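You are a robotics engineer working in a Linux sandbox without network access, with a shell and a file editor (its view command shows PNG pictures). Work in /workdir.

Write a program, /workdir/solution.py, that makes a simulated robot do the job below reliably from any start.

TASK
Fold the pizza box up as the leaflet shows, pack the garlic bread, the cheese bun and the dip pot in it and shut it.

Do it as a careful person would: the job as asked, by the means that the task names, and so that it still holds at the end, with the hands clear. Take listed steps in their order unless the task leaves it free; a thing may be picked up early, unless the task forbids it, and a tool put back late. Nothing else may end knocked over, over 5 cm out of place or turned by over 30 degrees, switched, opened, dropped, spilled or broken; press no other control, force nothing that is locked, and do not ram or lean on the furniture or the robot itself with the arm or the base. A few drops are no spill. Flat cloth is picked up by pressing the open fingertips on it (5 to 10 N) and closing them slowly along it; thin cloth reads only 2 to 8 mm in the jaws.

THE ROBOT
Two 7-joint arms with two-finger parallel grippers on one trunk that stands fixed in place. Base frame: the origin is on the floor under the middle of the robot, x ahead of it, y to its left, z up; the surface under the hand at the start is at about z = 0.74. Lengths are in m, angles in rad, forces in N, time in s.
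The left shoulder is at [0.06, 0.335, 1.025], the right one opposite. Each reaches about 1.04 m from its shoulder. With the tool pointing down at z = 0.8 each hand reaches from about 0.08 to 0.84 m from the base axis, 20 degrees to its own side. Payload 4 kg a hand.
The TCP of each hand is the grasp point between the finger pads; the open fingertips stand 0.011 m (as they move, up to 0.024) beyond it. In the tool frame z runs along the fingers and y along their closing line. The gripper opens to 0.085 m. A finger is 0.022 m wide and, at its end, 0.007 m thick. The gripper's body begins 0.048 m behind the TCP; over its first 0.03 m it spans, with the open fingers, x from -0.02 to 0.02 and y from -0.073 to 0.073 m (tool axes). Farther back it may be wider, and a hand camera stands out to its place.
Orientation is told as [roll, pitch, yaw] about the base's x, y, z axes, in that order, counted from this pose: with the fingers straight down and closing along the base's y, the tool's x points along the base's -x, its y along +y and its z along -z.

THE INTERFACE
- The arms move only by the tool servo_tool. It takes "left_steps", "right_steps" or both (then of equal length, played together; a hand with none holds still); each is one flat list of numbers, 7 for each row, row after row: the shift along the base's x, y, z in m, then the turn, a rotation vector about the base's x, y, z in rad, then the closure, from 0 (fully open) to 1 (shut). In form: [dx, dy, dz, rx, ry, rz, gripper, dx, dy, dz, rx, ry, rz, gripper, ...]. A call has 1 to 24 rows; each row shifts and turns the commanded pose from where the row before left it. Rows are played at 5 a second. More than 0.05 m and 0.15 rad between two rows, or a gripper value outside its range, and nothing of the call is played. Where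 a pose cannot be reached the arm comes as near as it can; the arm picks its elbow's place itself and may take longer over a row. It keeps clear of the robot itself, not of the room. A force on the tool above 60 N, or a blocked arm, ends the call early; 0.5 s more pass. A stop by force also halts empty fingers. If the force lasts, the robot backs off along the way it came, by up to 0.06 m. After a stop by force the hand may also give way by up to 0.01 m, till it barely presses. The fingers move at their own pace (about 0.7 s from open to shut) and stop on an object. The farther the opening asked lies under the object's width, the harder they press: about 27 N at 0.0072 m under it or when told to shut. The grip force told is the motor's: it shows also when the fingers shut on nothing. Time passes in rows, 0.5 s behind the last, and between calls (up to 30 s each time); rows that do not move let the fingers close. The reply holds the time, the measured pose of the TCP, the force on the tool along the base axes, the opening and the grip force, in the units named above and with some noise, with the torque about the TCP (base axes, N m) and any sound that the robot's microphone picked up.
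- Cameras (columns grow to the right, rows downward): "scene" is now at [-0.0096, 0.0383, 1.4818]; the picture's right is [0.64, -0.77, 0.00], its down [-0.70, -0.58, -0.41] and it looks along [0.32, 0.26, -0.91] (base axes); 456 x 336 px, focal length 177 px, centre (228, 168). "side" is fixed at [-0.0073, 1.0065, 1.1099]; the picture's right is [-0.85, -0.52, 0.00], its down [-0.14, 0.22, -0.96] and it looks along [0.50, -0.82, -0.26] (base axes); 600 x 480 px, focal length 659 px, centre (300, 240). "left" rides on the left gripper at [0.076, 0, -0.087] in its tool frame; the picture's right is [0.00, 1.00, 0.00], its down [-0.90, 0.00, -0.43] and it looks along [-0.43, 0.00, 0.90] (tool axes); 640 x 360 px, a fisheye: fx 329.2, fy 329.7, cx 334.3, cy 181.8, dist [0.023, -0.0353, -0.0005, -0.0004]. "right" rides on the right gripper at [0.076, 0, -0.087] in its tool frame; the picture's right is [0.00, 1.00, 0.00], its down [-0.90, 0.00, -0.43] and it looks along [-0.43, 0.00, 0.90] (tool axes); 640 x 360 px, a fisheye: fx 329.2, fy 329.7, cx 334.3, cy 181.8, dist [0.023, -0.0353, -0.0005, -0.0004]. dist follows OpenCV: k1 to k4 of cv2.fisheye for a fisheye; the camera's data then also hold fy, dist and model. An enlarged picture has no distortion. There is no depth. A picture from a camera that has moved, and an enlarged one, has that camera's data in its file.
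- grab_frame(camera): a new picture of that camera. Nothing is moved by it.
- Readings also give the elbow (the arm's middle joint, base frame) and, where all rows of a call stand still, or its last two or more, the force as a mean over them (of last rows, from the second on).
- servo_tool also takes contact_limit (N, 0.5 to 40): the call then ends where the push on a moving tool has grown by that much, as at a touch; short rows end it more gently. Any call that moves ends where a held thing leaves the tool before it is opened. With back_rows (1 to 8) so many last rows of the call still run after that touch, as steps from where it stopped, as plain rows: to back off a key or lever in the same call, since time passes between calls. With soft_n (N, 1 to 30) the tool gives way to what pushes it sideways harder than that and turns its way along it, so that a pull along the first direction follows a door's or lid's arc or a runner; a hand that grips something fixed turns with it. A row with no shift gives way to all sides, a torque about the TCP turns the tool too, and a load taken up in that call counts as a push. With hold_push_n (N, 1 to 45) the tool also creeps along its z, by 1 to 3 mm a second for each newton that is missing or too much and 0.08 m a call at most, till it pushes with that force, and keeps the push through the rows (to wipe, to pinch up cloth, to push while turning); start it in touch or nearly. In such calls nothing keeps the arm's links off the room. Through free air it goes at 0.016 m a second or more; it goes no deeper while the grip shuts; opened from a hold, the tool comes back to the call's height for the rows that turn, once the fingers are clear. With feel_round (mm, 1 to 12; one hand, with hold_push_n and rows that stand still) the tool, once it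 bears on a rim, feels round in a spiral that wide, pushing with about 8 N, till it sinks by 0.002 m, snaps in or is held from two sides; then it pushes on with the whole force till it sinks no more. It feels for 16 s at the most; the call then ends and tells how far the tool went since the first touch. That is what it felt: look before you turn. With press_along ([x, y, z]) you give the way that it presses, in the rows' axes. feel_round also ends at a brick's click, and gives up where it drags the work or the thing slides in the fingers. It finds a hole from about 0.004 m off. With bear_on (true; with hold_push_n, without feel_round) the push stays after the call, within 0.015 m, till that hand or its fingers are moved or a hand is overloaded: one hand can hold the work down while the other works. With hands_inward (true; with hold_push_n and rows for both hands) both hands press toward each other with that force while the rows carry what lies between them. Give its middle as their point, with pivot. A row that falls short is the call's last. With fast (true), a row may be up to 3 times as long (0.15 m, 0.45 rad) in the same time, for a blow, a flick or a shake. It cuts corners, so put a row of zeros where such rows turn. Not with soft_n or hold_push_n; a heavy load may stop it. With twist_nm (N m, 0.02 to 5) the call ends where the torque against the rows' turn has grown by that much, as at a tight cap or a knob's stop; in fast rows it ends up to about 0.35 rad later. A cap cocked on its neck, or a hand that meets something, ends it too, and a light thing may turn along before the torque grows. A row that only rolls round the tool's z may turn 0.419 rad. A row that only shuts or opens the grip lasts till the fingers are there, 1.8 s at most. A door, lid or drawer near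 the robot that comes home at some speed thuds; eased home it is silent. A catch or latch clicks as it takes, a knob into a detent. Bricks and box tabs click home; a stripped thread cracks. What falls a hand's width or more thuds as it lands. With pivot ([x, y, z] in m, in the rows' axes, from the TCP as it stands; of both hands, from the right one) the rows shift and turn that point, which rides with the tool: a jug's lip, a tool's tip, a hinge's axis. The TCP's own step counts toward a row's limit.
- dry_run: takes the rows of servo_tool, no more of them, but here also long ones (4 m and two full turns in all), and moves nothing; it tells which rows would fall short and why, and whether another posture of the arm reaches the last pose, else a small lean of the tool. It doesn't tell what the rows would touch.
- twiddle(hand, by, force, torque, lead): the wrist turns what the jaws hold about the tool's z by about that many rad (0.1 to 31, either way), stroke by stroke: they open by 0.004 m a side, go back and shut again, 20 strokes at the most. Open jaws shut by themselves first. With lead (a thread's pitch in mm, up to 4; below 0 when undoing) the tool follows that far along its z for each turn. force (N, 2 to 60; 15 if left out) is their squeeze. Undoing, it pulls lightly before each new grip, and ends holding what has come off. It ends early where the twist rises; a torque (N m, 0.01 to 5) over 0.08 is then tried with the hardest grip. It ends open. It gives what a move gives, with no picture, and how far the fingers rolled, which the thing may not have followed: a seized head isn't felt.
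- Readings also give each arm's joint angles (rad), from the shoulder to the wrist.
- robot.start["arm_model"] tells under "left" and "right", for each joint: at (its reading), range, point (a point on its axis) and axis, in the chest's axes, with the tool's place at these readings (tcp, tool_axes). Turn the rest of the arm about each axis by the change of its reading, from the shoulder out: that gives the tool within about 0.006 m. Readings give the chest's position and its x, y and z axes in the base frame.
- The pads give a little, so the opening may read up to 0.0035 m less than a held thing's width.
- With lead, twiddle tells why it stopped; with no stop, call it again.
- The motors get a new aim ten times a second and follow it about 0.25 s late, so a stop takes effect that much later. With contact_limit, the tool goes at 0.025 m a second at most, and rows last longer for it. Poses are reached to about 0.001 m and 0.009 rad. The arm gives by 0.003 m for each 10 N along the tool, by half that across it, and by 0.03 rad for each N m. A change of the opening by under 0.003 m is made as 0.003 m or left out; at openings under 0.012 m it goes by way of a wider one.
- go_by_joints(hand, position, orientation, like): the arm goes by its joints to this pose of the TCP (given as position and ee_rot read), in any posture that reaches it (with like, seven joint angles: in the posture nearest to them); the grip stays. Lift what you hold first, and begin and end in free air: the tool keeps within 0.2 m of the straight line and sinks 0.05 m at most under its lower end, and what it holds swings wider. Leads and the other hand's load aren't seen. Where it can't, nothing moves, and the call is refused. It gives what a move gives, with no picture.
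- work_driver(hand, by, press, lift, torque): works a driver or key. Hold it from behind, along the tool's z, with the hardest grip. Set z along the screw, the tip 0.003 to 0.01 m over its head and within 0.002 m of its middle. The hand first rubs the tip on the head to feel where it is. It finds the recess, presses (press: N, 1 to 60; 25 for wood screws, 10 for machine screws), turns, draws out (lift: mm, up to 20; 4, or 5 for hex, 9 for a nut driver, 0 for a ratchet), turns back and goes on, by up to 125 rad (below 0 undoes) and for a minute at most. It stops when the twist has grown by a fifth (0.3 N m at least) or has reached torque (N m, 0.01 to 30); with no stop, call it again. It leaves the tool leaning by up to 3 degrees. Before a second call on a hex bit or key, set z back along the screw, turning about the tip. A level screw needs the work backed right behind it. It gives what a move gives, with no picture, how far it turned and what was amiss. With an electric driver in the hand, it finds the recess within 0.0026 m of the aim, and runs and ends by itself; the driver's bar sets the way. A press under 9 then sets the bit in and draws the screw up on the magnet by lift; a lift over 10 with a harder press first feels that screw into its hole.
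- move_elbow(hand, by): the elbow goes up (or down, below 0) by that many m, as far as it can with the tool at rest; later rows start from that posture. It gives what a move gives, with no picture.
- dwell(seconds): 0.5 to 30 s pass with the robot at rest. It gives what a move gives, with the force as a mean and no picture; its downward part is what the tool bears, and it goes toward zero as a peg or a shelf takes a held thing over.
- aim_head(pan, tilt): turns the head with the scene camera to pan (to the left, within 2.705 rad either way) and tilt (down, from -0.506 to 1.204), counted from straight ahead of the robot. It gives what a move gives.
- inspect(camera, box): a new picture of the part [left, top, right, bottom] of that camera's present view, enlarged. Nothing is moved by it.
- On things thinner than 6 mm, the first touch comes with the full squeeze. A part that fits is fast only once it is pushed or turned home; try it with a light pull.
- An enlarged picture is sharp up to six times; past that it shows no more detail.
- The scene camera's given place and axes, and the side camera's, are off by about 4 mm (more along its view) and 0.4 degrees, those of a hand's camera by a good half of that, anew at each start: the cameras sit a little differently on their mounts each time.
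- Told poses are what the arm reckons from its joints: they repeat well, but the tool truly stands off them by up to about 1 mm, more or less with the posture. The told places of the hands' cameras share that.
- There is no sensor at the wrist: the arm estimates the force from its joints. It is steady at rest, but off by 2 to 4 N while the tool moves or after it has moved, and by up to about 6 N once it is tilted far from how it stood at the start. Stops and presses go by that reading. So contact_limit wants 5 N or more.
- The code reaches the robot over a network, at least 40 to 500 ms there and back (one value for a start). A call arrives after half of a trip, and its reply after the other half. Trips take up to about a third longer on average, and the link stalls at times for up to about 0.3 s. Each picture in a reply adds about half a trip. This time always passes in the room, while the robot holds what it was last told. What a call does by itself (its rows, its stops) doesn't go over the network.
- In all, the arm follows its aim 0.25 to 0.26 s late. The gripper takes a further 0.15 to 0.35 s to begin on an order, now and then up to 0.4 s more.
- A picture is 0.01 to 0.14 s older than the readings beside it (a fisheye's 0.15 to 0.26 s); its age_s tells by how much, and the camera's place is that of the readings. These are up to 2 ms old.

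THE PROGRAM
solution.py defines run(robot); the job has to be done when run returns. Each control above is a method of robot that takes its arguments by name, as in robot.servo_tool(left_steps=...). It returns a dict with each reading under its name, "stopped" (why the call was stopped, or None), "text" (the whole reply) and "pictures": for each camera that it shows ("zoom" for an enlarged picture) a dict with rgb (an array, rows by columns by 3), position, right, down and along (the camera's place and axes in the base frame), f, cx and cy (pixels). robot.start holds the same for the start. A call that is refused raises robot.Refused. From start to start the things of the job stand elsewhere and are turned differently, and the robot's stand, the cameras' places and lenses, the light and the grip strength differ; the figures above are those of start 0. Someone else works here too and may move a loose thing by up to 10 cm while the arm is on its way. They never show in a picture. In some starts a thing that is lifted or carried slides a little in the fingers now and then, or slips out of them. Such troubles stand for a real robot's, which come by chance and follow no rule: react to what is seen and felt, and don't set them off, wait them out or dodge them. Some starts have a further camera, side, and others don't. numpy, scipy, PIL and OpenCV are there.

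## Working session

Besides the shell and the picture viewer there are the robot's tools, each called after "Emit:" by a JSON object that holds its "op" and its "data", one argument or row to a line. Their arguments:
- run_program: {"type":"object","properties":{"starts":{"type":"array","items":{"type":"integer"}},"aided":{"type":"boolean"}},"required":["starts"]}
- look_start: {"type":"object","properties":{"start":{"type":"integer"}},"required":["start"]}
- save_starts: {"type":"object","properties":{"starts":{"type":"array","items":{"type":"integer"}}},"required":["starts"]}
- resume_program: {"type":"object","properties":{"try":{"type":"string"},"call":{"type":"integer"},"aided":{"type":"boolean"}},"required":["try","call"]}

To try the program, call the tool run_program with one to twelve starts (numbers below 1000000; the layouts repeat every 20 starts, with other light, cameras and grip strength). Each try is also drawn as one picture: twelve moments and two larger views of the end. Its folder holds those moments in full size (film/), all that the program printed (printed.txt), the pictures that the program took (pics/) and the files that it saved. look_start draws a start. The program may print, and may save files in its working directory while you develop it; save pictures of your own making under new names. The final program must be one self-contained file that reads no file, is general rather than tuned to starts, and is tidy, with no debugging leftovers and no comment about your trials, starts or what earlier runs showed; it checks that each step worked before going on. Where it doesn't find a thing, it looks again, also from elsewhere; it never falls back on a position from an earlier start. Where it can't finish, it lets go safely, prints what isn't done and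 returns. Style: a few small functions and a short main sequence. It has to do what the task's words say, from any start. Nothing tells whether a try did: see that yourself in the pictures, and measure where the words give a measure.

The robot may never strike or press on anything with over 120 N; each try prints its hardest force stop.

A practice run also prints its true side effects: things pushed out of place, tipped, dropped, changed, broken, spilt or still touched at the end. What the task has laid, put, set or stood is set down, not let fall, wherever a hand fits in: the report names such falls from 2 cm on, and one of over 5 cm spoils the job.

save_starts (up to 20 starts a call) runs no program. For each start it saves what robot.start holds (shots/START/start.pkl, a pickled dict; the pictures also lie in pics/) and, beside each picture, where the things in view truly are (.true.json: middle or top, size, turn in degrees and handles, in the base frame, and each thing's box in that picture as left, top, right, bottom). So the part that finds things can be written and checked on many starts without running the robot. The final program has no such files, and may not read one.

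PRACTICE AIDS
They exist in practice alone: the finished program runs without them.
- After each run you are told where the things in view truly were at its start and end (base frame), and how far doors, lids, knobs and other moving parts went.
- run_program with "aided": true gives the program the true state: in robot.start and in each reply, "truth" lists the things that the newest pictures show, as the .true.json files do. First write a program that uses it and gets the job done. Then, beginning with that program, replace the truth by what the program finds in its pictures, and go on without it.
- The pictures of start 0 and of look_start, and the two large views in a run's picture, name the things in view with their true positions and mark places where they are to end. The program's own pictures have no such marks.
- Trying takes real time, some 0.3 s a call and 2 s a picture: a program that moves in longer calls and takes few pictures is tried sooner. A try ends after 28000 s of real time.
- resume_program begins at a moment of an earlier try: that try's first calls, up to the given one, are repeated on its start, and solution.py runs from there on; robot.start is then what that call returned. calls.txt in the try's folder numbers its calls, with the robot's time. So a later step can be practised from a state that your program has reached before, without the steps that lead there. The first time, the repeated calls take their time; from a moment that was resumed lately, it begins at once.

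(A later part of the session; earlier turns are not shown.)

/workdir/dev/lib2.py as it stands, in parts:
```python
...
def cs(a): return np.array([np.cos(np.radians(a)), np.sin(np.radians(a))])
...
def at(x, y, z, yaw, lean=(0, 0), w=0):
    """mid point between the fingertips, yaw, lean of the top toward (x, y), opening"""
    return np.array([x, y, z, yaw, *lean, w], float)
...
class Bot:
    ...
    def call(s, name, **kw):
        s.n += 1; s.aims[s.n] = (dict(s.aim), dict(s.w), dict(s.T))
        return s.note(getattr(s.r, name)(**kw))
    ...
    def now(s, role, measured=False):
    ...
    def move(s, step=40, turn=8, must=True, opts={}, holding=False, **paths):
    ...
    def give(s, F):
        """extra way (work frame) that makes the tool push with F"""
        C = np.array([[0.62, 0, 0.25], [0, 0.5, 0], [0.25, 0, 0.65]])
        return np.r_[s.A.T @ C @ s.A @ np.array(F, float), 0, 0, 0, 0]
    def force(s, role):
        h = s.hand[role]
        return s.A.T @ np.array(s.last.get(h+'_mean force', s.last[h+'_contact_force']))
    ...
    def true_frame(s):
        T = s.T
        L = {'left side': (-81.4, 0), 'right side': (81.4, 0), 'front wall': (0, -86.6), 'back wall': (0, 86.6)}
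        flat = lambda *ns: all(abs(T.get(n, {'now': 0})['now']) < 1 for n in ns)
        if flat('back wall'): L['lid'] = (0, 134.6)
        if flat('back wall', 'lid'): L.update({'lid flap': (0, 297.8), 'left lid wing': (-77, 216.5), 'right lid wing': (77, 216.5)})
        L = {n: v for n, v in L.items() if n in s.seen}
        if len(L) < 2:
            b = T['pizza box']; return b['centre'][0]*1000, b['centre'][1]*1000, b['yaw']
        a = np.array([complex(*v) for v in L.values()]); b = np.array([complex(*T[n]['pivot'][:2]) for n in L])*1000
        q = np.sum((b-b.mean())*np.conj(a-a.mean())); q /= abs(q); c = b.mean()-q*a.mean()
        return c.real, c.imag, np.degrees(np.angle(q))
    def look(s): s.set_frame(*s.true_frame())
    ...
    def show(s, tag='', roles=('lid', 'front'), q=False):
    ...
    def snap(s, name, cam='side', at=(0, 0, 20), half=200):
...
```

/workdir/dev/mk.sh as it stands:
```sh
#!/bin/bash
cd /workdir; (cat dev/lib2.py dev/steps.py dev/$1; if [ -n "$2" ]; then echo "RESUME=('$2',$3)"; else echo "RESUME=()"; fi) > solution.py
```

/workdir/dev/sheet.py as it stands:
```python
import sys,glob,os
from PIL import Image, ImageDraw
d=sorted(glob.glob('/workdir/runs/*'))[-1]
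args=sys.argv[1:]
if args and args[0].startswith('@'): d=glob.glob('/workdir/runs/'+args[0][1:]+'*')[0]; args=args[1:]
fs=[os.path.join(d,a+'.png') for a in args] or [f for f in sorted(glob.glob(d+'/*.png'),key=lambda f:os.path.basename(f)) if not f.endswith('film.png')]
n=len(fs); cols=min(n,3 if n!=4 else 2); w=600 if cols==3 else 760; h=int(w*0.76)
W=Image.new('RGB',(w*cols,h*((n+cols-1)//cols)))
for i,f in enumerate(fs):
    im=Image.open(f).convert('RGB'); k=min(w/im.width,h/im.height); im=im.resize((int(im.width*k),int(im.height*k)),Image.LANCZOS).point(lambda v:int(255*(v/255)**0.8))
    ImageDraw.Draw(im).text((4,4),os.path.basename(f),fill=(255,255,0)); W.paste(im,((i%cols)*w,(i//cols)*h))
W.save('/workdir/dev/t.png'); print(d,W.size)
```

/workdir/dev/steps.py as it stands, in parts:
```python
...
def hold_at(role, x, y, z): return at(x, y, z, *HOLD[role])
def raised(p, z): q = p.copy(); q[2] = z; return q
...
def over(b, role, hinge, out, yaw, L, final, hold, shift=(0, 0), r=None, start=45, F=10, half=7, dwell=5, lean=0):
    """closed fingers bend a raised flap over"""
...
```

Emit:
{"op": "resume_program", "data": {
  "try": "038_start8",
  "call": 127,
  "aided": true
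}}

```text
start 8: the program ran to its end; ended at 403 s after 69 calls; force stops 0; side effects: none; picture: runs/040_start8/film.png
truly, at the start (base frame, m): pizza box middle [0.463, 0.09, 0.741], turned -174.0 degrees; garlic bread middle [0.236, 0.094, 0.751], turned -81.0 degrees; pizza box inside top [0.463, 0.089, 0.743], turned -174.0 degrees; cheese bun middle [0.253, -0.045, 0.753], turned 25.0 degrees; dip pot middle [0.229, -0.185, 0.753], turned 29.0 degrees; pizza box left front ear middle [0.555, 0.214, 0.741], turned to -0.0 degrees (shut 90.0, open 0.0); pizza box front wall middle [0.451, 0.2, 0.741], turned to -0.0 degrees (shut 90.0, open 0.0); pizza box wall top middle [0.448, 0.228, 0.741], turned to -0.0 degrees (shut 90.0, open 0.0); pizza box inner wall middle [0.445, 0.254, 0.741], turned to 0.0 degrees (shut 90.0, open 0.0); pizza box left side middle [0.568, 0.102, 0.741], turned to 0.0 degrees (shut 90.0, open 0.0); pizza box lid flap middle [0.498, -0.225, 0.741], turned to 0.0 degrees (shut 90.0, open 0.0); pizza box right front ear middle [0.346, 0.19, 0.741], turned to -0.0 degrees (shut 90.0, open 0.0); pizza box lid middle [0.487, -0.125, 0.741], turned to 0.0 degrees (shut 90.0, open 0.0); pizza box right side middle [0.358, 0.079, 0.741], turned to 0.0 degrees (shut 90.0, open 0.0); pizza box left lid wing middle [0.582, -0.117, 0.741], turned to 0.0 degrees (shut 90.0, open 0.0); pizza box right lid wing middle [0.392, -0.138, 0.741], turned to 0.0 degrees (shut 90.0, open 0.0)
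truly, at the end (base frame, m): pizza box middle [0.462, 0.122, 0.742], turned -177.0 degrees; garlic bread middle [0.236, 0.094, 0.751], turned -81.0 degrees; pizza box inside top [0.462, 0.12, 0.743], turned -177.0 degrees; cheese bun middle [0.253, -0.045, 0.753], turned 25.0 degrees; dip pot middle [0.229, -0.185, 0.753], turned 29.0 degrees; pizza box lid flap middle [0.48, -0.173, 0.761], turned to 95.2 degrees (shut 90.0, open 0.0); pizza box back wall middle [0.469, 0.012, 0.742], turned to -0.0 degrees (shut 90.0, open 0.0); pizza box left back ear middle [0.521, 0.043, 0.766], turned to 91.1 degrees (shut 90.0, open 0.0); pizza box right back ear middle [0.412, 0.036, 0.766], turned to 89.6 degrees (shut 90.0, open 0.0); pizza box lid middle [0.475, -0.094, 0.741], turned to 0.0 degrees (shut 90.0, open 0.0); pizza box left lid wing middle [0.555, -0.092, 0.76], turned to 82.2 degrees (shut 90.0, open 0.0); pizza box right lid wing middle [0.395, -0.102, 0.76], turned to 79.0 degrees (shut 90.0, open 0.0); pizza box left side middle [0.543, 0.127, 0.766], turned to 89.9 degrees (shut 90.0, open 0.0); pizza box right side middle [0.38, 0.117, 0.766], turned to 89.2 degrees (shut 90.0, open 0.0); pizza box wall top middle [0.457, 0.205, 0.79], turned to 89.6 degrees (shut 90.0, open 0.0); pizza box inner wall middle [0.457, 0.202, 0.766], turned to 89.5 degrees (shut 90.0, open 0.0)
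truly, parts that move: pizza box left front ear turns from 90 (shut) to 0 (open) degrees: -0 at the start, -0 to 89.6 on the way, 89.6 at the end; pizza box front wall turns from 90 (shut) to 0 (open) degrees: -0 at the start, -0 to 89.4 on the way, 89.4 at the end; pizza box wall top turns from 90 (shut) to 0 (open) degrees: -0 at the start, -0 to 89.7 on the way, 89.6 at the end; pizza box inner wall turns from 90 (shut) to 0 (open) degrees: 0 at the start, 0 to 89.5 on the way, 89.5 at the end; pizza box left side turns from 90 (shut) to 0 (open) degrees: 0 at the start, 0 to 89.9 on the way, 89.9 at the end; pizza box lid flap turns from 90 (shut) to 0 (open) degrees: 0 at the start, 0 to 162.5 on the way, 95.2 at the end; pizza box right front ear turns from 90 (shut) to 0 (open) degrees: -0 at the start, -0 to 89.6 on the way, 89.6 at the end; pizza box lid turns from 90 (shut) to 0 (open) degrees: 0 at the start, 0 to 0.1 on the way, 0 at the end
#133 ear L[52.2 52.7 14.6] F[-2  2 -1] o0 F[ -0.8 -45.2   6.5] F[ 0 -1 31] o0 box[ 0.1 -2. ] 0.0d t0 fbe=158 nbe=-19
#135 done box[-0.9 -2.1] -0.0d t0 fbe=91 nbe=-19
#139 ear L[-50.9  52.4  14.5] F[ 1  1 -1] o0 F[ -0.7 -44.8   6.5] F[ 0  1 29] o0 box[-0.  -1.9] -0.0d t0 fbe=91 nbe=155
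#141 done box[-1.4 -2. ] -0.0d t0 fbe=91 nbe=90
#147 push L[-76.1 229.8   4.8] F[-15  -1  -1] o78 F[ 42.7 230.2   6.7] F[ 7 -6 32] o0 box[-0.6  0.2] 0.5d t0 fbe=91 nbe=90 nlw=3
#148 top L[-65.8 230.2  29.5] F[-11  -1   2] o78 F[ 42.8 230.3   6.7] F[ 6 -5 32] o0 box[-0.6  0.5] 0.5d t0 fbe=91 nbe=90 nlw=42
#149 rel box[-0.6  0.5] 0.5d t0 fbe=91 nbe=90 nlw=19
#150 second L[-74.  230.3  26.3] F[-6  1  1] o41 F[ 42.9 230.4   6.6] F[ 0 -7 30] o0 box[-0.6  0.5] 0.5d t0 fbe=91 nbe=90 nlw=63
#153 half box[-3.7  1.9] 1.4d t0 fbe=91 nbe=90 nlw=55
#157 over L[-58.3 254.4  19.5] F[-1  0  5] o0 F[ 28.9 150.1   6.7] F[-1 -4 23] o0 box[ 0.6 -2. ] 1.2d t0 fbe=91 nbe=90 nlw=136
#159 done box[-0.2 -2.7] 1.1d t0 fbe=91 nbe=90 nlw=79
#165 push L[ 77.3 229.4   2.4] F[17  1  0] o78 F[-45.8 230.5   6.6] F[-11 -10  31] o0 box[-0.1  0.3] 0.0d t0 fbe=91 nbe=90 nlw=79
#166 top L[ 68.2 230.6  27.1] F[12  0  2] o78 F[-46.5 231.1   6.8] F[-10  -9  32] o0 box[0.3 1. ] -0.2d t0 fbe=91 flw=38 nbe=90 nlw=79
#167 rel box[0.3 1. ] -0.2d t0 fbe=91 flw=17 nbe=90 nlw=79
#168 second L[ 74.  230.1  26.4] F[6 0 0] o41 F[-46.5 231.1   6.8] F[-4 -7 33] o0 box[0.3 1. ] -0.2d t0 fbe=91 flw=63 nbe=90 nlw=79
#171 half box[2.1 2.1] -0.7d t0 fbe=91 flw=56 nbe=90 nlw=79
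#175 over L[ 59.3 255.3  18.7] F[2 3 3] o0 F[-31.4 150.7   6.9] F[-2 -2 24] o0 box[1.  0.8] -0.6d t0 fbe=91 flw=142 nbe=90 nlw=79
#177 done box[0.  0.3] -0.7d t0 fbe=91 flw=82 nbe=90 nlw=79
#182 push L[ -1.3 298.    2.8] F[-1 13  1] o78 F[ -1.3 170.8   6.6] F[ -4 -20  39] o0 box[0. 0.] 0.0d t0 fbe=91 flw=82 nbe=90 nlw=79
#183 top L[ -1.3 289.2  27.3] F[ 0 12  3] o78 F[ -1.3 170.9   6.6] F[ -4 -18  39] o0 box[0. 0.] 0.0d t0 fbe=91 flw=82 lf=38 nbe=90 nlw=79
#184 rel box[0. 0.] 0.0d t0 fbe=91 flw=82 lf=17 nbe=90 nlw=79
#185 second L[ -0.8 293.1  25.9] F[ 1  3 -2] o40 F[ -1.4 170.9   6.8] F[ -2 -10  36] o0 box[0. 0.] 0.0d t0 fbe=91 flw=82 lf=67 nbe=90 nlw=79
#188 half box[0. 0.] 0.0d t0 fbe=91 flw=82 lf=58 nbe=90 nlw=79
#192 over L[ -0.7 276.1  10.6] F[1 1 1] o0 F[ -1.  150.8   6.7] F[-1 -5 21] o0 box[0. 0.] 0.0d t0 fbe=91 flw=82 lf=162 nbe=90 nlw=79
#194 done box[-0.7 -0.3] -0.1d t0 fbe=91 flw=82 lf=95 nbe=90 nlw=79
```

```bash
cd /workdir && cat >> dev/steps.py <<'EOF'
def lid_point(bw, lid, r, off):
    """point r along the lid and off toward its inside"""
    a = bw+lid
    return np.array([86.7, 1.5])+47.9*cs(bw)+r*cs(a)+off*cs(a+90)
def raise_back(b):
    h = lambda z, F=0: hold_at('front', 0, -40, z)+b.give([0, 0, -F])
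    G = lambda a, w, off=14: at(0, *lid_point(a, 0, 162, off), 0, (0, -a*0.8), w)
    b.move(front=h(110), lid=raised(G(0, 30), 110)); b.move(front=h(15), lid=G(0, 30), step=20); b.move(front=h(7, 22), lid=[G(0, 0)]*6, step=5)
    for a in (15, 30, 45, 55):
        b.move(lid=G(a, 0), step=12); b.show(f'a{a}', ['lid'])
    b.call('dwell', seconds=3)
    b.move(lid=[G(40, 0), G(30, 0)]+[G(30, 30)]*5+[G(30, 30, 60)], step=12); b.show('rel', ['lid'])
    P = lambda a, r=140: at(0, *(lid_point(a, 0, r if a > 90 else 163, -1.5)+[11, -20*(a <= 90)]), 90, (0, 15))
    q = P(22); q[1] += 30
    b.move(lid=[raised(q, 200), q, P(22)]+[P(a) for a in range(30, 91, 10)], step=15); b.call('dwell', seconds=5); b.show('up', ['lid'])
    b.snap('a', 'side', (0, 60, 60), 250)
    b.move(lid=[P(a) for a in range(80, 39, -10)], step=15); b.move(front=[h(15), h(110)]); b.show('rel', ['lid'])
EOF
cat > dev/e14.py <<'EOF'
def main(b):
    b.watch = ('fbe', 'nbe', 'bw', 'l', 'flw', 'nlw', 'lf')
    raise_back(b); b.look()
    h = lambda z, F=0: hold_at('front', 0, -82, z)+b.give([0, 0, -F])
    b.move(front=[h(110), h(62)]); b.move(front=h(56, 20), step=5)
    P = lambda a: at(0, *(lid_point(a, 0, 163, -1.5)+[11, -20]), 90, (0, 15))
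    b.move(lid=[P(a) for a in range(40, 91, 10)], step=15); b.show('up', ['lid'])
    for a in (15, 30, 45, 55, 65, 72, 80, 85, 90, 93):
        b.move(lid=hold_at('lid', 0, *(lid_point(90, a, np.interp(a, [15, 70], [140, 110]), -1.5)+[10*cs(a)[0], 4])), step=10); b.show(f'a{a}', ['lid'])
        if a in (30, 65): b.snap(f'b{a}', 'side', (0, 30, 60), 180)
    b.call('dwell', seconds=5)
    b.move(lid=raised(b.now('lid'), 150), step=10); b.show('rel')
    b.call('dwell', seconds=5); b.show('rel')
    b.snap('c', 'side', (0, 30, 60), 180)
EOF
dev/mk.sh e14.py 040_start8 194
```

```text
(no output)
```

Emit:
{"op": "resume_program", "data": {
  "try": "040_start8",
  "call": 194,
  "aided": true
}}

```text
start 8: the program ran to its end; ended at 463 s after 26 calls; force stops 1, the hardest at 69 N; side effects: bread box roll is still touched; bread box lid is still touched; picture: runs/041_start8/film.png
truly, at the start (base frame, m): pizza box middle [0.463, 0.09, 0.741], turned -174.0 degrees; garlic bread middle [0.236, 0.094, 0.751], turned -81.0 degrees; pizza box inside top [0.463, 0.089, 0.743], turned -174.0 degrees; cheese bun middle [0.253, -0.045, 0.753], turned 25.0 degrees; dip pot middle [0.229, -0.185, 0.753], turned 29.0 degrees; pizza box left front ear middle [0.555, 0.214, 0.741], turned to -0.0 degrees (shut 90.0, open 0.0); pizza box front wall middle [0.451, 0.2, 0.741], turned to -0.0 degrees (shut 90.0, open 0.0); pizza box wall top middle [0.448, 0.228, 0.741], turned to -0.0 degrees (shut 90.0, open 0.0); pizza box inner wall middle [0.445, 0.254, 0.741], turned to 0.0 degrees (shut 90.0, open 0.0); pizza box left side middle [0.568, 0.102, 0.741], turned to 0.0 degrees (shut 90.0, open 0.0); pizza box lid flap middle [0.498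, -0.225, 0.741], turned to 0.0 degrees (shut 90.0, open 0.0); pizza box right front ear middle [0.346, 0.19, 0.741], turned to -0.0 degrees (shut 90.0, open 0.0); pizza box lid middle [0.487, -0.125, 0.741], turned to 0.0 degrees (shut 90.0, open 0.0); pizza box right side middle [0.358, 0.079, 0.741], turned to 0.0 degrees (shut 90.0, open 0.0); pizza box left lid wing middle [0.582, -0.117, 0.741], turned to 0.0 degrees (shut 90.0, open 0.0); pizza box right lid wing middle [0.392, -0.138, 0.741], turned to 0.0 degrees (shut 90.0, open 0.0)
truly, at the end (base frame, m): pizza box middle [0.469, 0.131, 0.742], turned -173.0 degrees; garlic bread middle [0.236, 0.094, 0.751], turned -81.0 degrees; pizza box inside top [0.469, 0.129, 0.743], turned -173.0 degrees; cheese bun middle [0.253, -0.045, 0.753], turned 25.0 degrees; dip pot middle [0.229, -0.185, 0.753], turned 29.0 degrees; pizza box wall top middle [0.459, 0.214, 0.79], turned to 87.2 degrees (shut 90.0, open 0.0); pizza box front wall middle [0.459, 0.217, 0.766], turned to 89.6 degrees (shut 90.0, open 0.0); pizza box inner wall middle [0.46, 0.21, 0.766], turned to 91.9 degrees (shut 90.0, open 0.0); pizza box lid middle [0.473, 0.101, 0.851], turned to 41.4 degrees (shut 90.0, open 0.0); pizza box lid flap middle [0.464, 0.172, 0.899], turned to 82.3 degrees (shut 90.0, open 0.0); pizza box right lid wing middle [0.391, 0.107, 0.841], turned to 77.5 degrees (shut 90.0, open 0.0); pizza box left lid wing middle [0.551, 0.126, 0.84], turned to 78.5 degrees (shut 90.0, open 0.0); pizza box right side middle [0.388, 0.121, 0.766], turned to 89.0 degrees (shut 90.0, open 0.0); pizza box left side middle [0.551, 0.141, 0.766], turned to 89.0 degrees (shut 90.0, open 0.0); pizza box back wall middle [0.48,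 0.045, 0.767], turned to 91.0 degrees (shut 90.0, open 0.0); pizza box right back ear middle [0.424, 0.047, 0.767], turned to 101.3 degrees (shut 90.0, open 0.0)
truly, parts that move: pizza box left front ear turns from 90 (shut) to 0 (open) degrees: -0 at the start, -0 to 90.1 on the way, 89.8 at the end; pizza box front wall turns from 90 (shut) to 0 (open) degrees: -0 at the start, -0 to 90 on the way, 89.6 at the end; pizza box wall top turns from 90 (shut) to 0 (open) degrees: -0 at the start, -0 to 89.7 on the way, 87.2 at the end; pizza box inner wall turns from 90 (shut) to 0 (open) degrees: 0 at the start, 0 to 91.9 on the way, 91.9 at the end; pizza box left side turns from 90 (shut) to 0 (open) degrees: 0 at the start, 0 to 89.9 on the way, 89 at the end; pizza box lid flap turns from 90 (shut) to 0 (open) degrees: 0 at the start, 0 to 162.5 on the way, 82.3 at the end; pizza box right front ear turns from 90 (shut) to 0 (open) degrees: -0 at the start, -0 to 90.3 on the way, 89.8 at the end; pizza box lid turns from 90 (shut) to 0 (open) degrees: 0 at the start, 0 to 41.9 on the way, 41.4 at the end
#199 a15 L[ -1.2 287.2  68.9] F[ 2  3 -1] o3 box[0.2 0.2] -0.1d t0 fbe=91 flw=82 l=9 lf=86 nbe=90 nlw=79
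#200 a30 L[ -1.1 261.8 118.6] F[ 2  2 -1] o3 box[ 0.2 -0. ] -0.1d t0 fbe=91 flw=82 l=18 lf=80 nbe=90 nlw=79
#201 a45 L[ -1.3 225.3 159.3] F[ 1  0 -2] o3 box[ 0.2 -0.8] -0.0d t0 fbe=91 flw=82 l=25 lf=75 nbe=90 nlw=79
#202 a55 L[ -1.3 196.6 181.6] F[ 3  0 -2] o3 box[ 0.3 -2. ] 0.0d t0 fbe=91 flw=82 l=23 lf=74 nbe=90 nlw=79
#204 rel L[ -0.6 239.1 158.6] F[ 0  0 -1] o30 box[ 0.2 -0. ] -0.1d t0 fbe=91 flw=82 l=7 lf=82 nbe=90 nlw=79
#207 up L[ -0.1 100.3 193. ] F[ 0  2 -1] o0 box[ 0.2 -8.1] -0.1d t0 fbe=91 flw=82 l=22 lf=82 nbe=90 nlw=79
#211 rel L[ -0.2 261.3 115.4] F[ 1  0 -1] o0 box[ 0.3 -1.8] 0.0d t0 fbe=91 flw=82 l=9 lf=82 nbe=90 nlw=79
#214 up L[ -0.2  99.9 192.2] F[ 0  3 -1] o0 box[-0.  -7.3] -0.0d t0 fbe=91 flw=82 l=18 lf=82 nbe=90 nlw=79
#215 a15 L[  0.3  61.8 189.2] F[ 0  2 -2] o0 box[-0.1 -9.5] -0.1d t1 fbe=91 flw=82 l=18 lf=82 nbe=90 nlw=79
#216 a30 L[ -0.8  31.1 168.9] F[1 2 0] o0 box[ -0.1 -10.3] -0.1d t0 fbe=91 flw=82 l=28 lf=82 nbe=90 nlw=79
#218 a45 L[ -0.6   8.5 144.6] F[-1  4  6] o0 box[ -0.1 -10.3] -0.1d t0 fbe=91 flw=82 l=42 lf=82 nbe=90 nlw=79
#219 a55 L[  0.4   1.6 145.6] F[-9 22 35] o0 box[  0.9 -12. ] 0.5d t2 fbe=91 flw=79 l=42 lf=82 nbe=90 nlw=78
   ! 220 stops so far: 1, the hardest at 69 N | stopped in row 3 (right hand): the force on the tool passed its limit at 69 N (the readings are from after the stop); the commanded pose is now the measured one
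#220 ABORT L[  7.5   0.3 142.8] F[-1  6  5] o0 F[  0.  -89.3  51.9] F[-2 -2  4] o0 box[  6.7 -18.8] 3.3d t0 fbe=91 flw=78 l=41 lf=82 nbe=90 nlw=78
TROUBLE move
```

```bash
cd /workdir && python3 dev/sheet.py && ls runs/041_start8 runs/041_start8/film
```

```text
/workdir/runs/041_start8 (1520, 577)
runs/041_start8:
a.png
aims.pkl
b30.png
calls.txt
comp.pkl
film
film.png
pics
printed.txt
solution.py

runs/041_start8/film:
00_239s.png
01_252s.png
02_269s.png
03_286s.png
04_303s.png
05_320s.png
06_359s.png
07_379s.png
08_401s.png
09_426s.png
10_449s.png
11_463s.png
```

View /workdir/dev/t.png

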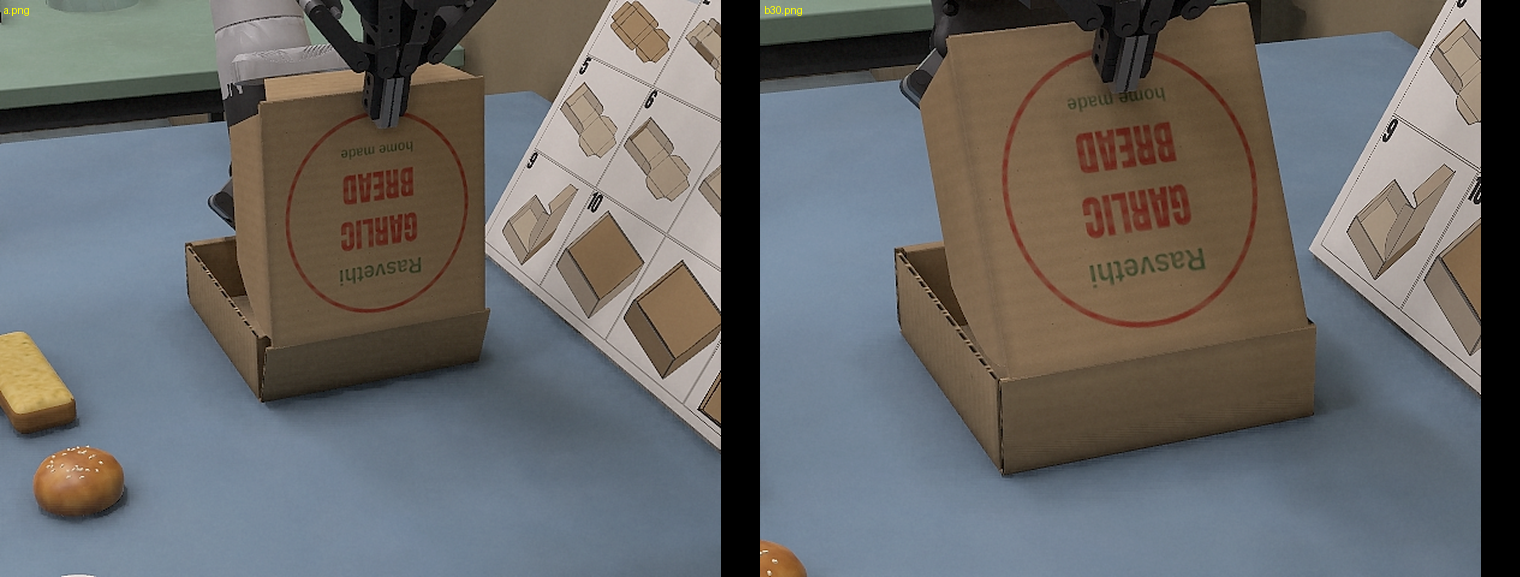

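```bash
cd /workdir && python3 - <<'EOF'
s=open('dev/lib2.py').read()
s=s.replace("        if flat('back wall'): L['lid']","        if flat('back wall', 'lid'): L['lid']")
open('dev/lib2.py','w').write(s)
EOF
cat > dev/e14.py <<'EOF'
def main(b):
    b.watch = ('fbe', 'nbe', 'bw', 'l', 'flw', 'nlw', 'lf', 'fs', 'ns')
    h = lambda z, F=0: at(0, -82, z, -270, (0, -25))+b.give([0, 0, -F])
    b.move(front=[hold_at('front', 0, -130, 130), h(130), h(62)]); b.move(front=h(56, 20), step=5)
    P = lambda a: at(0, *(lid_point(a, 0, 163, -1.5)+[11, -20]), 90, (0, 15))
    b.move(lid=[P(a) for a in range(40, 91, 10)], step=15); b.show('up', ['lid'])
    for a in (15, 30, 40, 45, 50, 55, 65, 72, 80, 85, 90, 93):
        b.move(lid=hold_at('lid', 0, *(lid_point(90, a, np.interp(a, [15, 70], [140, 110]), -1.5)+[10*cs(a)[0], 4])), step=10); b.show(f'a{a}')
        if a in (45, 72): b.snap(f'b{a}', 'side', (0, 30, 60), 180); b.snap(f's{a}', 'scene', (0, 30, 60), 180)
        if np.linalg.norm(b.force('lid')) > 25: break
    b.call('dwell', seconds=5)
    b.move(lid=raised(b.now('lid'), 200), step=10); b.show('rel')
    b.call('dwell', seconds=5); b.show('rel')
    b.snap('c', 'side', (0, 30, 60), 180)
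EOF
dev/mk.sh e14.py 041_start8 211
```

```text
(no output)
```

Emit:
{"op": "resume_program", "data": {
  "try": "041_start8",
  "call": 211,
  "aided": true
}}

```text
start 8: the program ran to its end; ended at 484 s after 19 calls; force stops 0; side effects: bread box front is still touched; bread box roll is still touched; picture: runs/042_start8/film.png
truly, at the start (base frame, m): pizza box middle [0.463, 0.09, 0.741], turned -174.0 degrees; garlic bread middle [0.236, 0.094, 0.751], turned -81.0 degrees; pizza box inside top [0.463, 0.089, 0.743], turned -174.0 degrees; cheese bun middle [0.253, -0.045, 0.753], turned 25.0 degrees; dip pot middle [0.229, -0.185, 0.753], turned 29.0 degrees; pizza box left front ear middle [0.555, 0.214, 0.741], turned to -0.0 degrees (shut 90.0, open 0.0); pizza box front wall middle [0.451, 0.2, 0.741], turned to -0.0 degrees (shut 90.0, open 0.0); pizza box wall top middle [0.448, 0.228, 0.741], turned to -0.0 degrees (shut 90.0, open 0.0); pizza box inner wall middle [0.445, 0.254, 0.741], turned to 0.0 degrees (shut 90.0, open 0.0); pizza box left side middle [0.568, 0.102, 0.741], turned to 0.0 degrees (shut 90.0, open 0.0); pizza box lid flap middle [0.498, -0.225, 0.741], turned to 0.0 degrees (shut 90.0, open 0.0); pizza box right front ear middle [0.346, 0.19, 0.741], turned to -0.0 degrees (shut 90.0, open 0.0); pizza box lid middle [0.487, -0.125, 0.741], turned to 0.0 degrees (shut 90.0, open 0.0); pizza box right side middle [0.358, 0.079, 0.741], turned to 0.0 degrees (shut 90.0, open 0.0); pizza box left lid wing middle [0.582, -0.117, 0.741], turned to 0.0 degrees (shut 90.0, open 0.0); pizza box right lid wing middle [0.392, -0.138, 0.741], turned to 0.0 degrees (shut 90.0, open 0.0)
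truly, at the end (base frame, m): pizza box middle [0.466, 0.126, 0.741], turned -174.0 degrees; garlic bread middle [0.236, 0.094, 0.751], turned -81.0 degrees; pizza box inside top [0.466, 0.124, 0.743], turned -174.0 degrees; cheese bun middle [0.253, -0.045, 0.753], turned 25.0 degrees; dip pot middle [0.229, -0.185, 0.753], turned 29.0 degrees; pizza box wall top middle [0.457, 0.208, 0.79], turned to 88.4 degrees (shut 90.0, open 0.0); pizza box front wall middle [0.457, 0.212, 0.766], turned to 90.5 degrees (shut 90.0, open 0.0); pizza box inner wall middle [0.458, 0.205, 0.766], turned to 90.8 degrees (shut 90.0, open 0.0); pizza box right side middle [0.384, 0.118, 0.766], turned to 89.2 degrees (shut 90.0, open 0.0); pizza box left side middle [0.547, 0.134, 0.766], turned to 89.2 degrees (shut 90.0, open 0.0); pizza box lid flap middle [0.484, -0.062, 0.925], turned to 85.2 degrees (shut 90.0, open 0.0); pizza box right back ear middle [0.419, 0.038, 0.766], turned to 89.7 degrees (shut 90.0, open 0.0); pizza box left back ear middle [0.528, 0.049, 0.766], turned to 91.3 degrees (shut 90.0, open 0.0); pizza box right lid wing middle [0.399, -0.031, 0.856], turned to 76.8 degrees (shut 90.0, open 0.0); pizza box lid middle [0.481, -0.037, 0.844], turned to 18.8 degrees (shut 90.0, open 0.0); pizza box left lid wing middle [0.561, -0.015, 0.856], turned to 77.4 degrees (shut 90.0, open 0.0)
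truly, parts that move: pizza box left front ear turns from 90 (shut) to 0 (open) degrees: -0 at the start, -0 to -0 on the way, -0 at the end; pizza box front wall turns from 90 (shut) to 0 (open) degrees: -0 at the start, -0 to 90.5 on the way, 90.5 at the end; pizza box wall top turns from 90 (shut) to 0 (open) degrees: -0 at the start, -0 to 89.6 on the way, 88.4 at the end; pizza box inner wall turns from 90 (shut) to 0 (open) degrees: 0 at the start, 0 to 90.8 on the way, 90.8 at the end; pizza box left side turns from 90 (shut) to 0 (open) degrees: 0 at the start, 0 to 89.9 on the way, 89.2 at the end; pizza box lid flap turns from 90 (shut) to 0 (open) degrees: 0 at the start, 0 to 95.2 on the way, 85.2 at the end; pizza box right front ear turns from 90 (shut) to 0 (open) degrees: -0 at the start, -0 to -0 on the way, -0 at the end; pizza box lid turns from 90 (shut) to 0 (open) degrees: 0 at the start, 0 to 41.8 on the way, 18.8 at the end
#216 up L[ -0.7  99.5 192.7] F[ 0  2 -1] o0 box[0. 0.] 0.0d t0 bw=75 fbe=91 flw=82 fs=90 l=18 lf=82 nbe=90 nlw=79 ns=89
#217 a15 L[  0.   62.6 189.5] F[0 2 0] o0 F[ -2.  -81.7  52.4] F[ 2 -1 23] o0 box[0. 0.] 0.0d t1 bw=86 fbe=91 flw=82 fs=90 l=19 lf=82 nbe=90 nlw=79 ns=89
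#218 a30 L[  0.   31.5 168.6] F[0 3 1] o0 F[ -2.1 -81.4  52.4] F[ 2  0 22] o0 box[0. 0.] 0.0d t0 bw=90 fbe=91 flw=82 fs=90 l=27 lf=82 nbe=90 nlw=79 ns=89
#219 a40 L[ -0.5  14.3 151.6] F[0 2 0] o0 F[ -2.1 -81.2  52.4] F[ 1  0 22] o0 box[0. 0.] 0.0d t0 bw=90 fbe=91 flw=82 fs=90 l=37 lf=82 nbe=90 nlw=79 ns=89
#220 a45 L[ -0.8   8.1 144.3] F[0 3 2] o0 F[ -2.1 -81.2  52.4] F[ 1  0 22] o0 box[0. 0.] 0.0d t0 bw=90 fbe=91 flw=82 fs=90 l=41 lf=82 nbe=90 nlw=79 ns=89
#225 a50 L[ -0.4   4.6 144. ] F[-5 13 17] o0 F[ -2.  -82.   52.1] F[ 2 -2 22] o0 box[ 0.1 -0.1] -0.1d t1 bw=91 fbe=91 flw=79 fs=89 l=42 lf=82 nbe=93 nlw=78 ns=89
#226 a55 L[  2.8   2.4 142.5] F[-5 22 32] o0 F[ -1.4 -84.   52.2] F[ 2 -4 21] o0 box[ 3.6 -3.6] 2.2d t0 bw=91 fbe=98 flw=79 fs=89 l=42 lf=82 nbe=98 nlw=78 ns=89
#228 rel L[ -0.8  -3.  200.9] F[ 1  1 -2] o0 F[ -1.3 -83.8  52.4] F[ 2 -4 22] o0 box[ 3.8 -3.6] 2.2d t0 bw=41 fbe=91 flw=77 fs=89 l=19 lf=85 nbe=90 nlw=77 ns=89
#229 rel L[ -0.8  -2.9 200.7] F[ 1  1 -2] o0 F[ -1.4 -83.8  52.4] F[ 1 -4 22] o0 box[ 3.8 -3.6] 2.2d t0 bw=41 fbe=91 flw=77 fs=89 l=19 lf=85 nbe=90 nlw=77 ns=89
```

```bash
cd /workdir && python3 dev/sheet.py b45 s45 c
```

```text
/workdir/runs/042_start8 (1800, 456)
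```

View /workdir/dev/t.png

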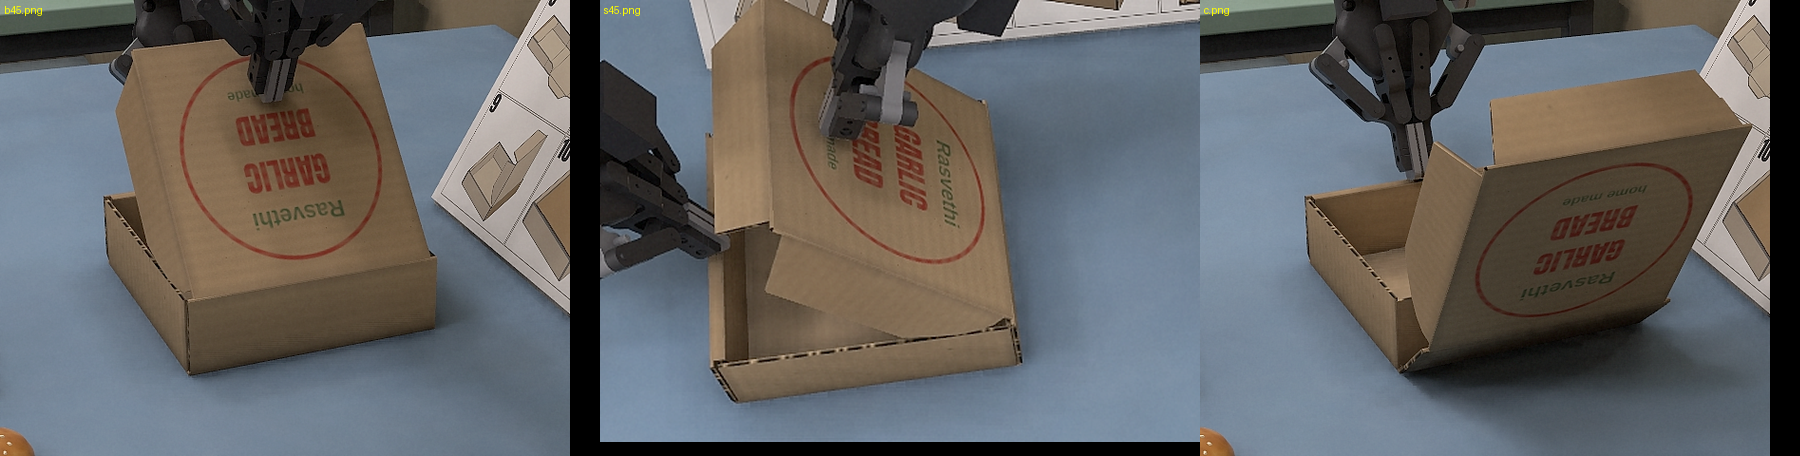

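View /workdir/runs/042_start8/b45.png

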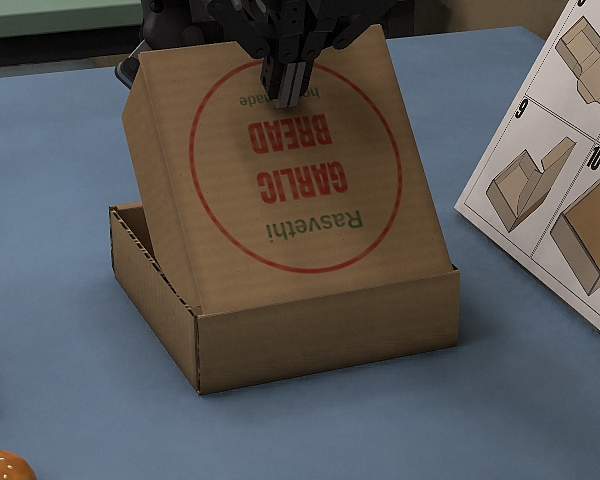

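```bash
cd /workdir && cat >> dev/steps.py <<'EOF'
def shut(b, angles=(15, 30, 40, 50, 65, 72, 80, 85, 90, 93)):
    h = lambda z, F=0: at(0, -84, z, -270, (0, -25))+b.give([0, 0, -F])
    b.move(front=[hold_at('front', 0, -130, 130), h(130), h(62)]); b.move(front=h(56, 20), step=5)
    P = lambda a: at(0, *(lid_point(a, 0, 163, -1.5)+[11, -20]), 90, (0, 15))
    b.move(lid=[P(a) for a in range(40, 91, 10)], step=15); b.show('up', ['lid'])
    for a in angles:
        b.move(lid=hold_at('lid', 0, *(lid_point(90, a, np.interp(a, [15, 70], [140, 110]), -1.5)+[10*cs(a)[0], 4])), step=10); b.show(f'a{a}', ['lid'])
        if np.linalg.norm(b.force('lid')) > 25: break
EOF
cat > dev/e14.py <<'EOF'
def main(b):
    b.watch = ('bw', 'l', 'flw', 'nlw', 'lf')
    for s, t in ((-1, 5), (1, 30)):
        b.move(front=hold_at('front', -s*30, 100, 120), lid=at(b.now('lid')[0], 350, 120, 90))
        b.move(lid=at(s*100, 350, 120, 90))
        over(b, 'lid', (s*77, 0), (s, 0), 90, 39, 163, (-s*30, 150), (0, 255), F=5, dwell=t); b.look()
    b.move(front=hold_at('front', 0, 0, 120))
    raise_back(b); b.look()
    shut(b)
    b.call('dwell', seconds=5)
    b.snap('b', 'side', (0, 30, 60), 180)
    b.move(lid=raised(b.now('lid'), 200), step=10); b.show('rel')
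    b.call('dwell', seconds=5); b.show('rel')
    b.snap('c', 'side', (0, 30, 60), 180)
EOF
dev/mk.sh e14.py 040_start8 194
```

```text
(no output)
```

Emit:
{"op": "resume_program", "data": {
  "try": "040_start8",
  "call": 194,
  "aided": true
}}

```text
start 8: the program ran to its end; ended at 556 s after 53 calls; force stops 0; side effects: bread box front is still touched; bread box roll is still touched; picture: runs/043_start8/film.png
truly, at the start (base frame, m): pizza box middle [0.463, 0.09, 0.741], turned -174.0 degrees; garlic bread middle [0.236, 0.094, 0.751], turned -81.0 degrees; pizza box inside top [0.463, 0.089, 0.743], turned -174.0 degrees; cheese bun middle [0.253, -0.045, 0.753], turned 25.0 degrees; dip pot middle [0.229, -0.185, 0.753], turned 29.0 degrees; pizza box left front ear middle [0.555, 0.214, 0.741], turned to -0.0 degrees (shut 90.0, open 0.0); pizza box front wall middle [0.451, 0.2, 0.741], turned to -0.0 degrees (shut 90.0, open 0.0); pizza box wall top middle [0.448, 0.228, 0.741], turned to -0.0 degrees (shut 90.0, open 0.0); pizza box inner wall middle [0.445, 0.254, 0.741], turned to 0.0 degrees (shut 90.0, open 0.0); pizza box left side middle [0.568, 0.102, 0.741], turned to 0.0 degrees (shut 90.0, open 0.0); pizza box lid flap middle [0.498, -0.225, 0.741], turned to 0.0 degrees (shut 90.0, open 0.0); pizza box right front ear middle [0.346, 0.19, 0.741], turned to -0.0 degrees (shut 90.0, open 0.0); pizza box lid middle [0.487, -0.125, 0.741], turned to 0.0 degrees (shut 90.0, open 0.0); pizza box right side middle [0.358, 0.079, 0.741], turned to 0.0 degrees (shut 90.0, open 0.0); pizza box left lid wing middle [0.582, -0.117, 0.741], turned to 0.0 degrees (shut 90.0, open 0.0); pizza box right lid wing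 middle [0.392, -0.138, 0.741], turned to 0.0 degrees (shut 90.0, open 0.0)
truly, at the end (base frame, m): pizza box middle [0.461, 0.123, 0.741], turned -177.0 degrees; garlic bread middle [0.236, 0.094, 0.751], turned -81.0 degrees; pizza box inside top [0.461, 0.121, 0.743], turned -177.0 degrees; cheese bun middle [0.253, -0.045, 0.753], turned 25.0 degrees; dip pot middle [0.229, -0.185, 0.753], turned 29.0 degrees; pizza box wall top middle [0.456, 0.205, 0.789], turned to 89.6 degrees (shut 90.0, open 0.0); pizza box front wall middle [0.456, 0.209, 0.766], turned to 90.5 degrees (shut 90.0, open 0.0); pizza box inner wall middle [0.456, 0.202, 0.766], turned to 89.5 degrees (shut 90.0, open 0.0); pizza box lid flap middle [0.465, 0.052, 0.934], turned to 95.4 degrees (shut 90.0, open 0.0); pizza box right side middle [0.379, 0.118, 0.766], turned to 89.2 degrees (shut 90.0, open 0.0); pizza box left side middle [0.542, 0.128, 0.766], turned to 89.9 degrees (shut 90.0, open 0.0); pizza box lid middle [0.467, 0.019, 0.859], turned to 49.9 degrees (shut 90.0, open 0.0); pizza box right lid wing middle [0.39, 0.034, 0.859], turned to 94.5 degrees (shut 90.0, open 0.0); pizza box left lid wing middle [0.54, 0.042, 0.859], turned to 97.6 degrees (shut 90.0, open 0.0); pizza box right back ear middle [0.411, 0.036, 0.766], turned to 88.3 degrees (shut 90.0, open 0.0); pizza box left back ear middle [0.52, 0.043, 0.766], turned to 89.4 degrees (shut 90.0, open 0.0)
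truly, parts that move: pizza box left front ear turns from 90 (shut) to 0 (open) degrees: -0 at the start, -0 to -0 on the way, -0 at the end; pizza box front wall turns from 90 (shut) to 0 (open) degrees: -0 at the start, -0 to 90.5 on the way, 90.5 at the end; pizza box wall top turns from 90 (shut) to 0 (open) degrees: -0 at the start, -0 to 89.6 on the way, 89.6 at the end; pizza box inner wall turns from 90 (shut) to 0 (open) degrees: 0 at the start, 0 to 89.5 on the way, 89.5 at the end; pizza box left side turns from 90 (shut) to 0 (open) degrees: 0 at the start, 0 to 89.9 on the way, 89.9 at the end; pizza box lid flap turns from 90 (shut) to 0 (open) degrees: 0 at the start, 0 to 120.6 on the way, 95.4 at the end; pizza box right front ear turns from 90 (shut) to 0 (open) degrees: -0 at the start, -0 to -0 on the way, -0 at the end; pizza box lid turns from 90 (shut) to 0 (open) degrees: 0 at the start, 0 to 85.1 on the way, 49.9 at the end
#201 over L[-56.  254.4  11.1] F[1 1 3] o0 F[ 29.5 150.9   6.6] F[-3 -5 20] o0 box[0. 0.] 0.0d t0 flw=82 lf=95 nlw=161
#203 done box[-0.8 -0.3] -0.1d t0 flw=82 lf=95 nlw=95
#209 over L[ 55.2 254.7  10.5] F[ 3 -1  2] o0 F[-31.1 150.9   6.6] F[-1 -4 23] o0 box[0.2 0.2] -0.0d t0 flw=163 lf=95 nlw=95
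#211 done box[-0.6 -0.1] -0.2d t0 flw=98 lf=95 nlw=95
#216 a15 L[ -0.6 286.8  69.2] F[ 1  3 -1] o3 box[-0.  0.] -0.1d t0 bw=8 flw=98 l=8 lf=86 nlw=95
#217 a30 L[ -0.7 261.9 118.7] F[0 2 0] o3 box[-0.  0.] -0.1d t0 bw=16 flw=98 l=17 lf=80 nlw=95
#218 a45 L[ -0.8 225.9 158.9] F[ 1  1 -2] o3 box[-0.  0.] -0.1d t0 bw=27 flw=98 l=24 lf=76 nlw=95
#219 a55 L[ -0.7 196.1 181.5] F[ 3  0 -3] o3 box[-0.  0.] -0.1d t0 bw=36 flw=98 l=24 lf=74 nlw=95
#221 rel L[ -0.2 238.6 157.6] F[ 0 -1 -2] o30 box[-0.  0.] -0.1d t0 bw=11 flw=98 l=8 lf=81 nlw=95
#224 up L[ -0.5  99.3 192.7] F[2 1 0] o0 box[-0.  0.] -0.1d t0 bw=73 flw=98 l=23 lf=82 nlw=95
#228 rel L[ -0.6 260.5 115.4] F[ 0  1 -1] o0 box[-0.1 -0. ] 0.0d t0 bw=73 flw=98 l=9 lf=82 nlw=95
#232 up L[ -1.1  99.2 192.6] F[0 2 0] o0 box[ 0.2 -0.2] -0.1d t1 bw=74 flw=98 l=19 lf=82 nlw=95
#233 a15 L[ -0.1  62.3 189.1] F[ 0  1 -1] o0 box[ 0.2 -0.2] -0.1d t1 bw=85 flw=98 l=19 lf=82 nlw=95
#234 a30 L[ -0.7  30.7 168.5] F[0 2 0] o0 box[0.2 0. ] -0.2d t1 bw=90 flw=98 l=27 lf=82 nlw=95
#235 a40 L[ -0.1  14.5 151.9] F[0 2 0] o0 box[0.2 0. ] -0.2d t0 bw=90 flw=98 l=37 lf=82 nlw=95
#236 a50 L[ -0.6   1.9 132.2] F[0 2 1] o0 box[0.2 0. ] -0.2d t0 bw=90 flw=98 l=47 lf=82 nlw=95
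#237 a65 L[ -0.8 -11.  102.7] F[1 1 1] o0 box[0.2 0. ] -0.2d t1 bw=90 flw=98 l=62 lf=82 nlw=95
#238 a72 L[ -0.5 -13.4  95.3] F[-3  7  9] o0 box[0.2 0. ] -0.2d t0 bw=91 flw=98 l=65 lf=82 nlw=95
#239 a80 L[ -0.9 -20.   74.4] F[1 2 0] o0 box[ 0.4 -0.2] 0.1d t0 bw=90 flw=98 l=78 lf=105 nlw=94
#240 a85 L[ -0.6 -21.7  66.8] F[0 3 3] o0 box[ 0.4 -0.2] 0.1d t0 bw=90 flw=98 l=83 lf=112 nlw=94
#241 a90 L[ -0.2 -22.4  63.3] F[-3  7 14] o0 box[ 0.4 -0.2] 0.1d t0 bw=90 flw=98 l=84 lf=121 nlw=94
#242 a93 L[ -0.1 -22.7  62.6] F[-5 10 22] o0 box[ 0.4 -0.2] 0.1d t0 bw=90 flw=98 l=85 lf=120 nlw=94
#245 rel L[ -0.9 -23.4 199.1] F[ 1  1 -1] o0 F[ -1.6 -84.3  50.5] F[ 0 -3 18] o0 box[ 0.4 -0.3] 0.1d t0 bw=90 flw=98 l=50 lf=95 nlw=94
#246 rel L[ -0.9 -23.5 199.4] F[ 1  1 -1] o0 F[ -1.6 -84.2  50.5] F[ 0 -3 18] o0 box[ 0.4 -0.3] 0.1d t0 bw=90 flw=98 l=50 lf=95 nlw=94
```

```bash
cd /workdir && cat > dev/e14.py <<'EOF'
def main(b):
    b.watch = ('bw', 'l', 'flw', 'nlw', 'lf')
    b.move(front=[at(0, -84, 65, -270, (0, -25)), at(0, -160, 100, -270, (0, -25))], step=10)
    for a in (60, 65, 70, 75, 80, 85, 90, 93, 96):
        b.move(lid=hold_at('lid', 0, *(lid_point(90, a, np.interp(a, [15, 70], [140, 110]), -1.5)+[10*cs(a)[0], 4])), step=10); b.show(f'a{a}', ['lid'])
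        if a == 75: b.snap('a', 'scene', (0, 0, 60), 150)
        if np.linalg.norm(b.force('lid')) > 25: break
    b.call('dwell', seconds=5)
    b.snap('b', 'scene', (0, 0, 60), 150)
    b.move(lid=raised(b.now('lid'), 200), step=5); b.show('rel')
    b.call('dwell', seconds=5); b.show('rel')
    b.snap('c', 'side', (0, 30, 60), 180)
EOF
dev/mk.sh e14.py 043_start8 236
```

```text
(no output)
```

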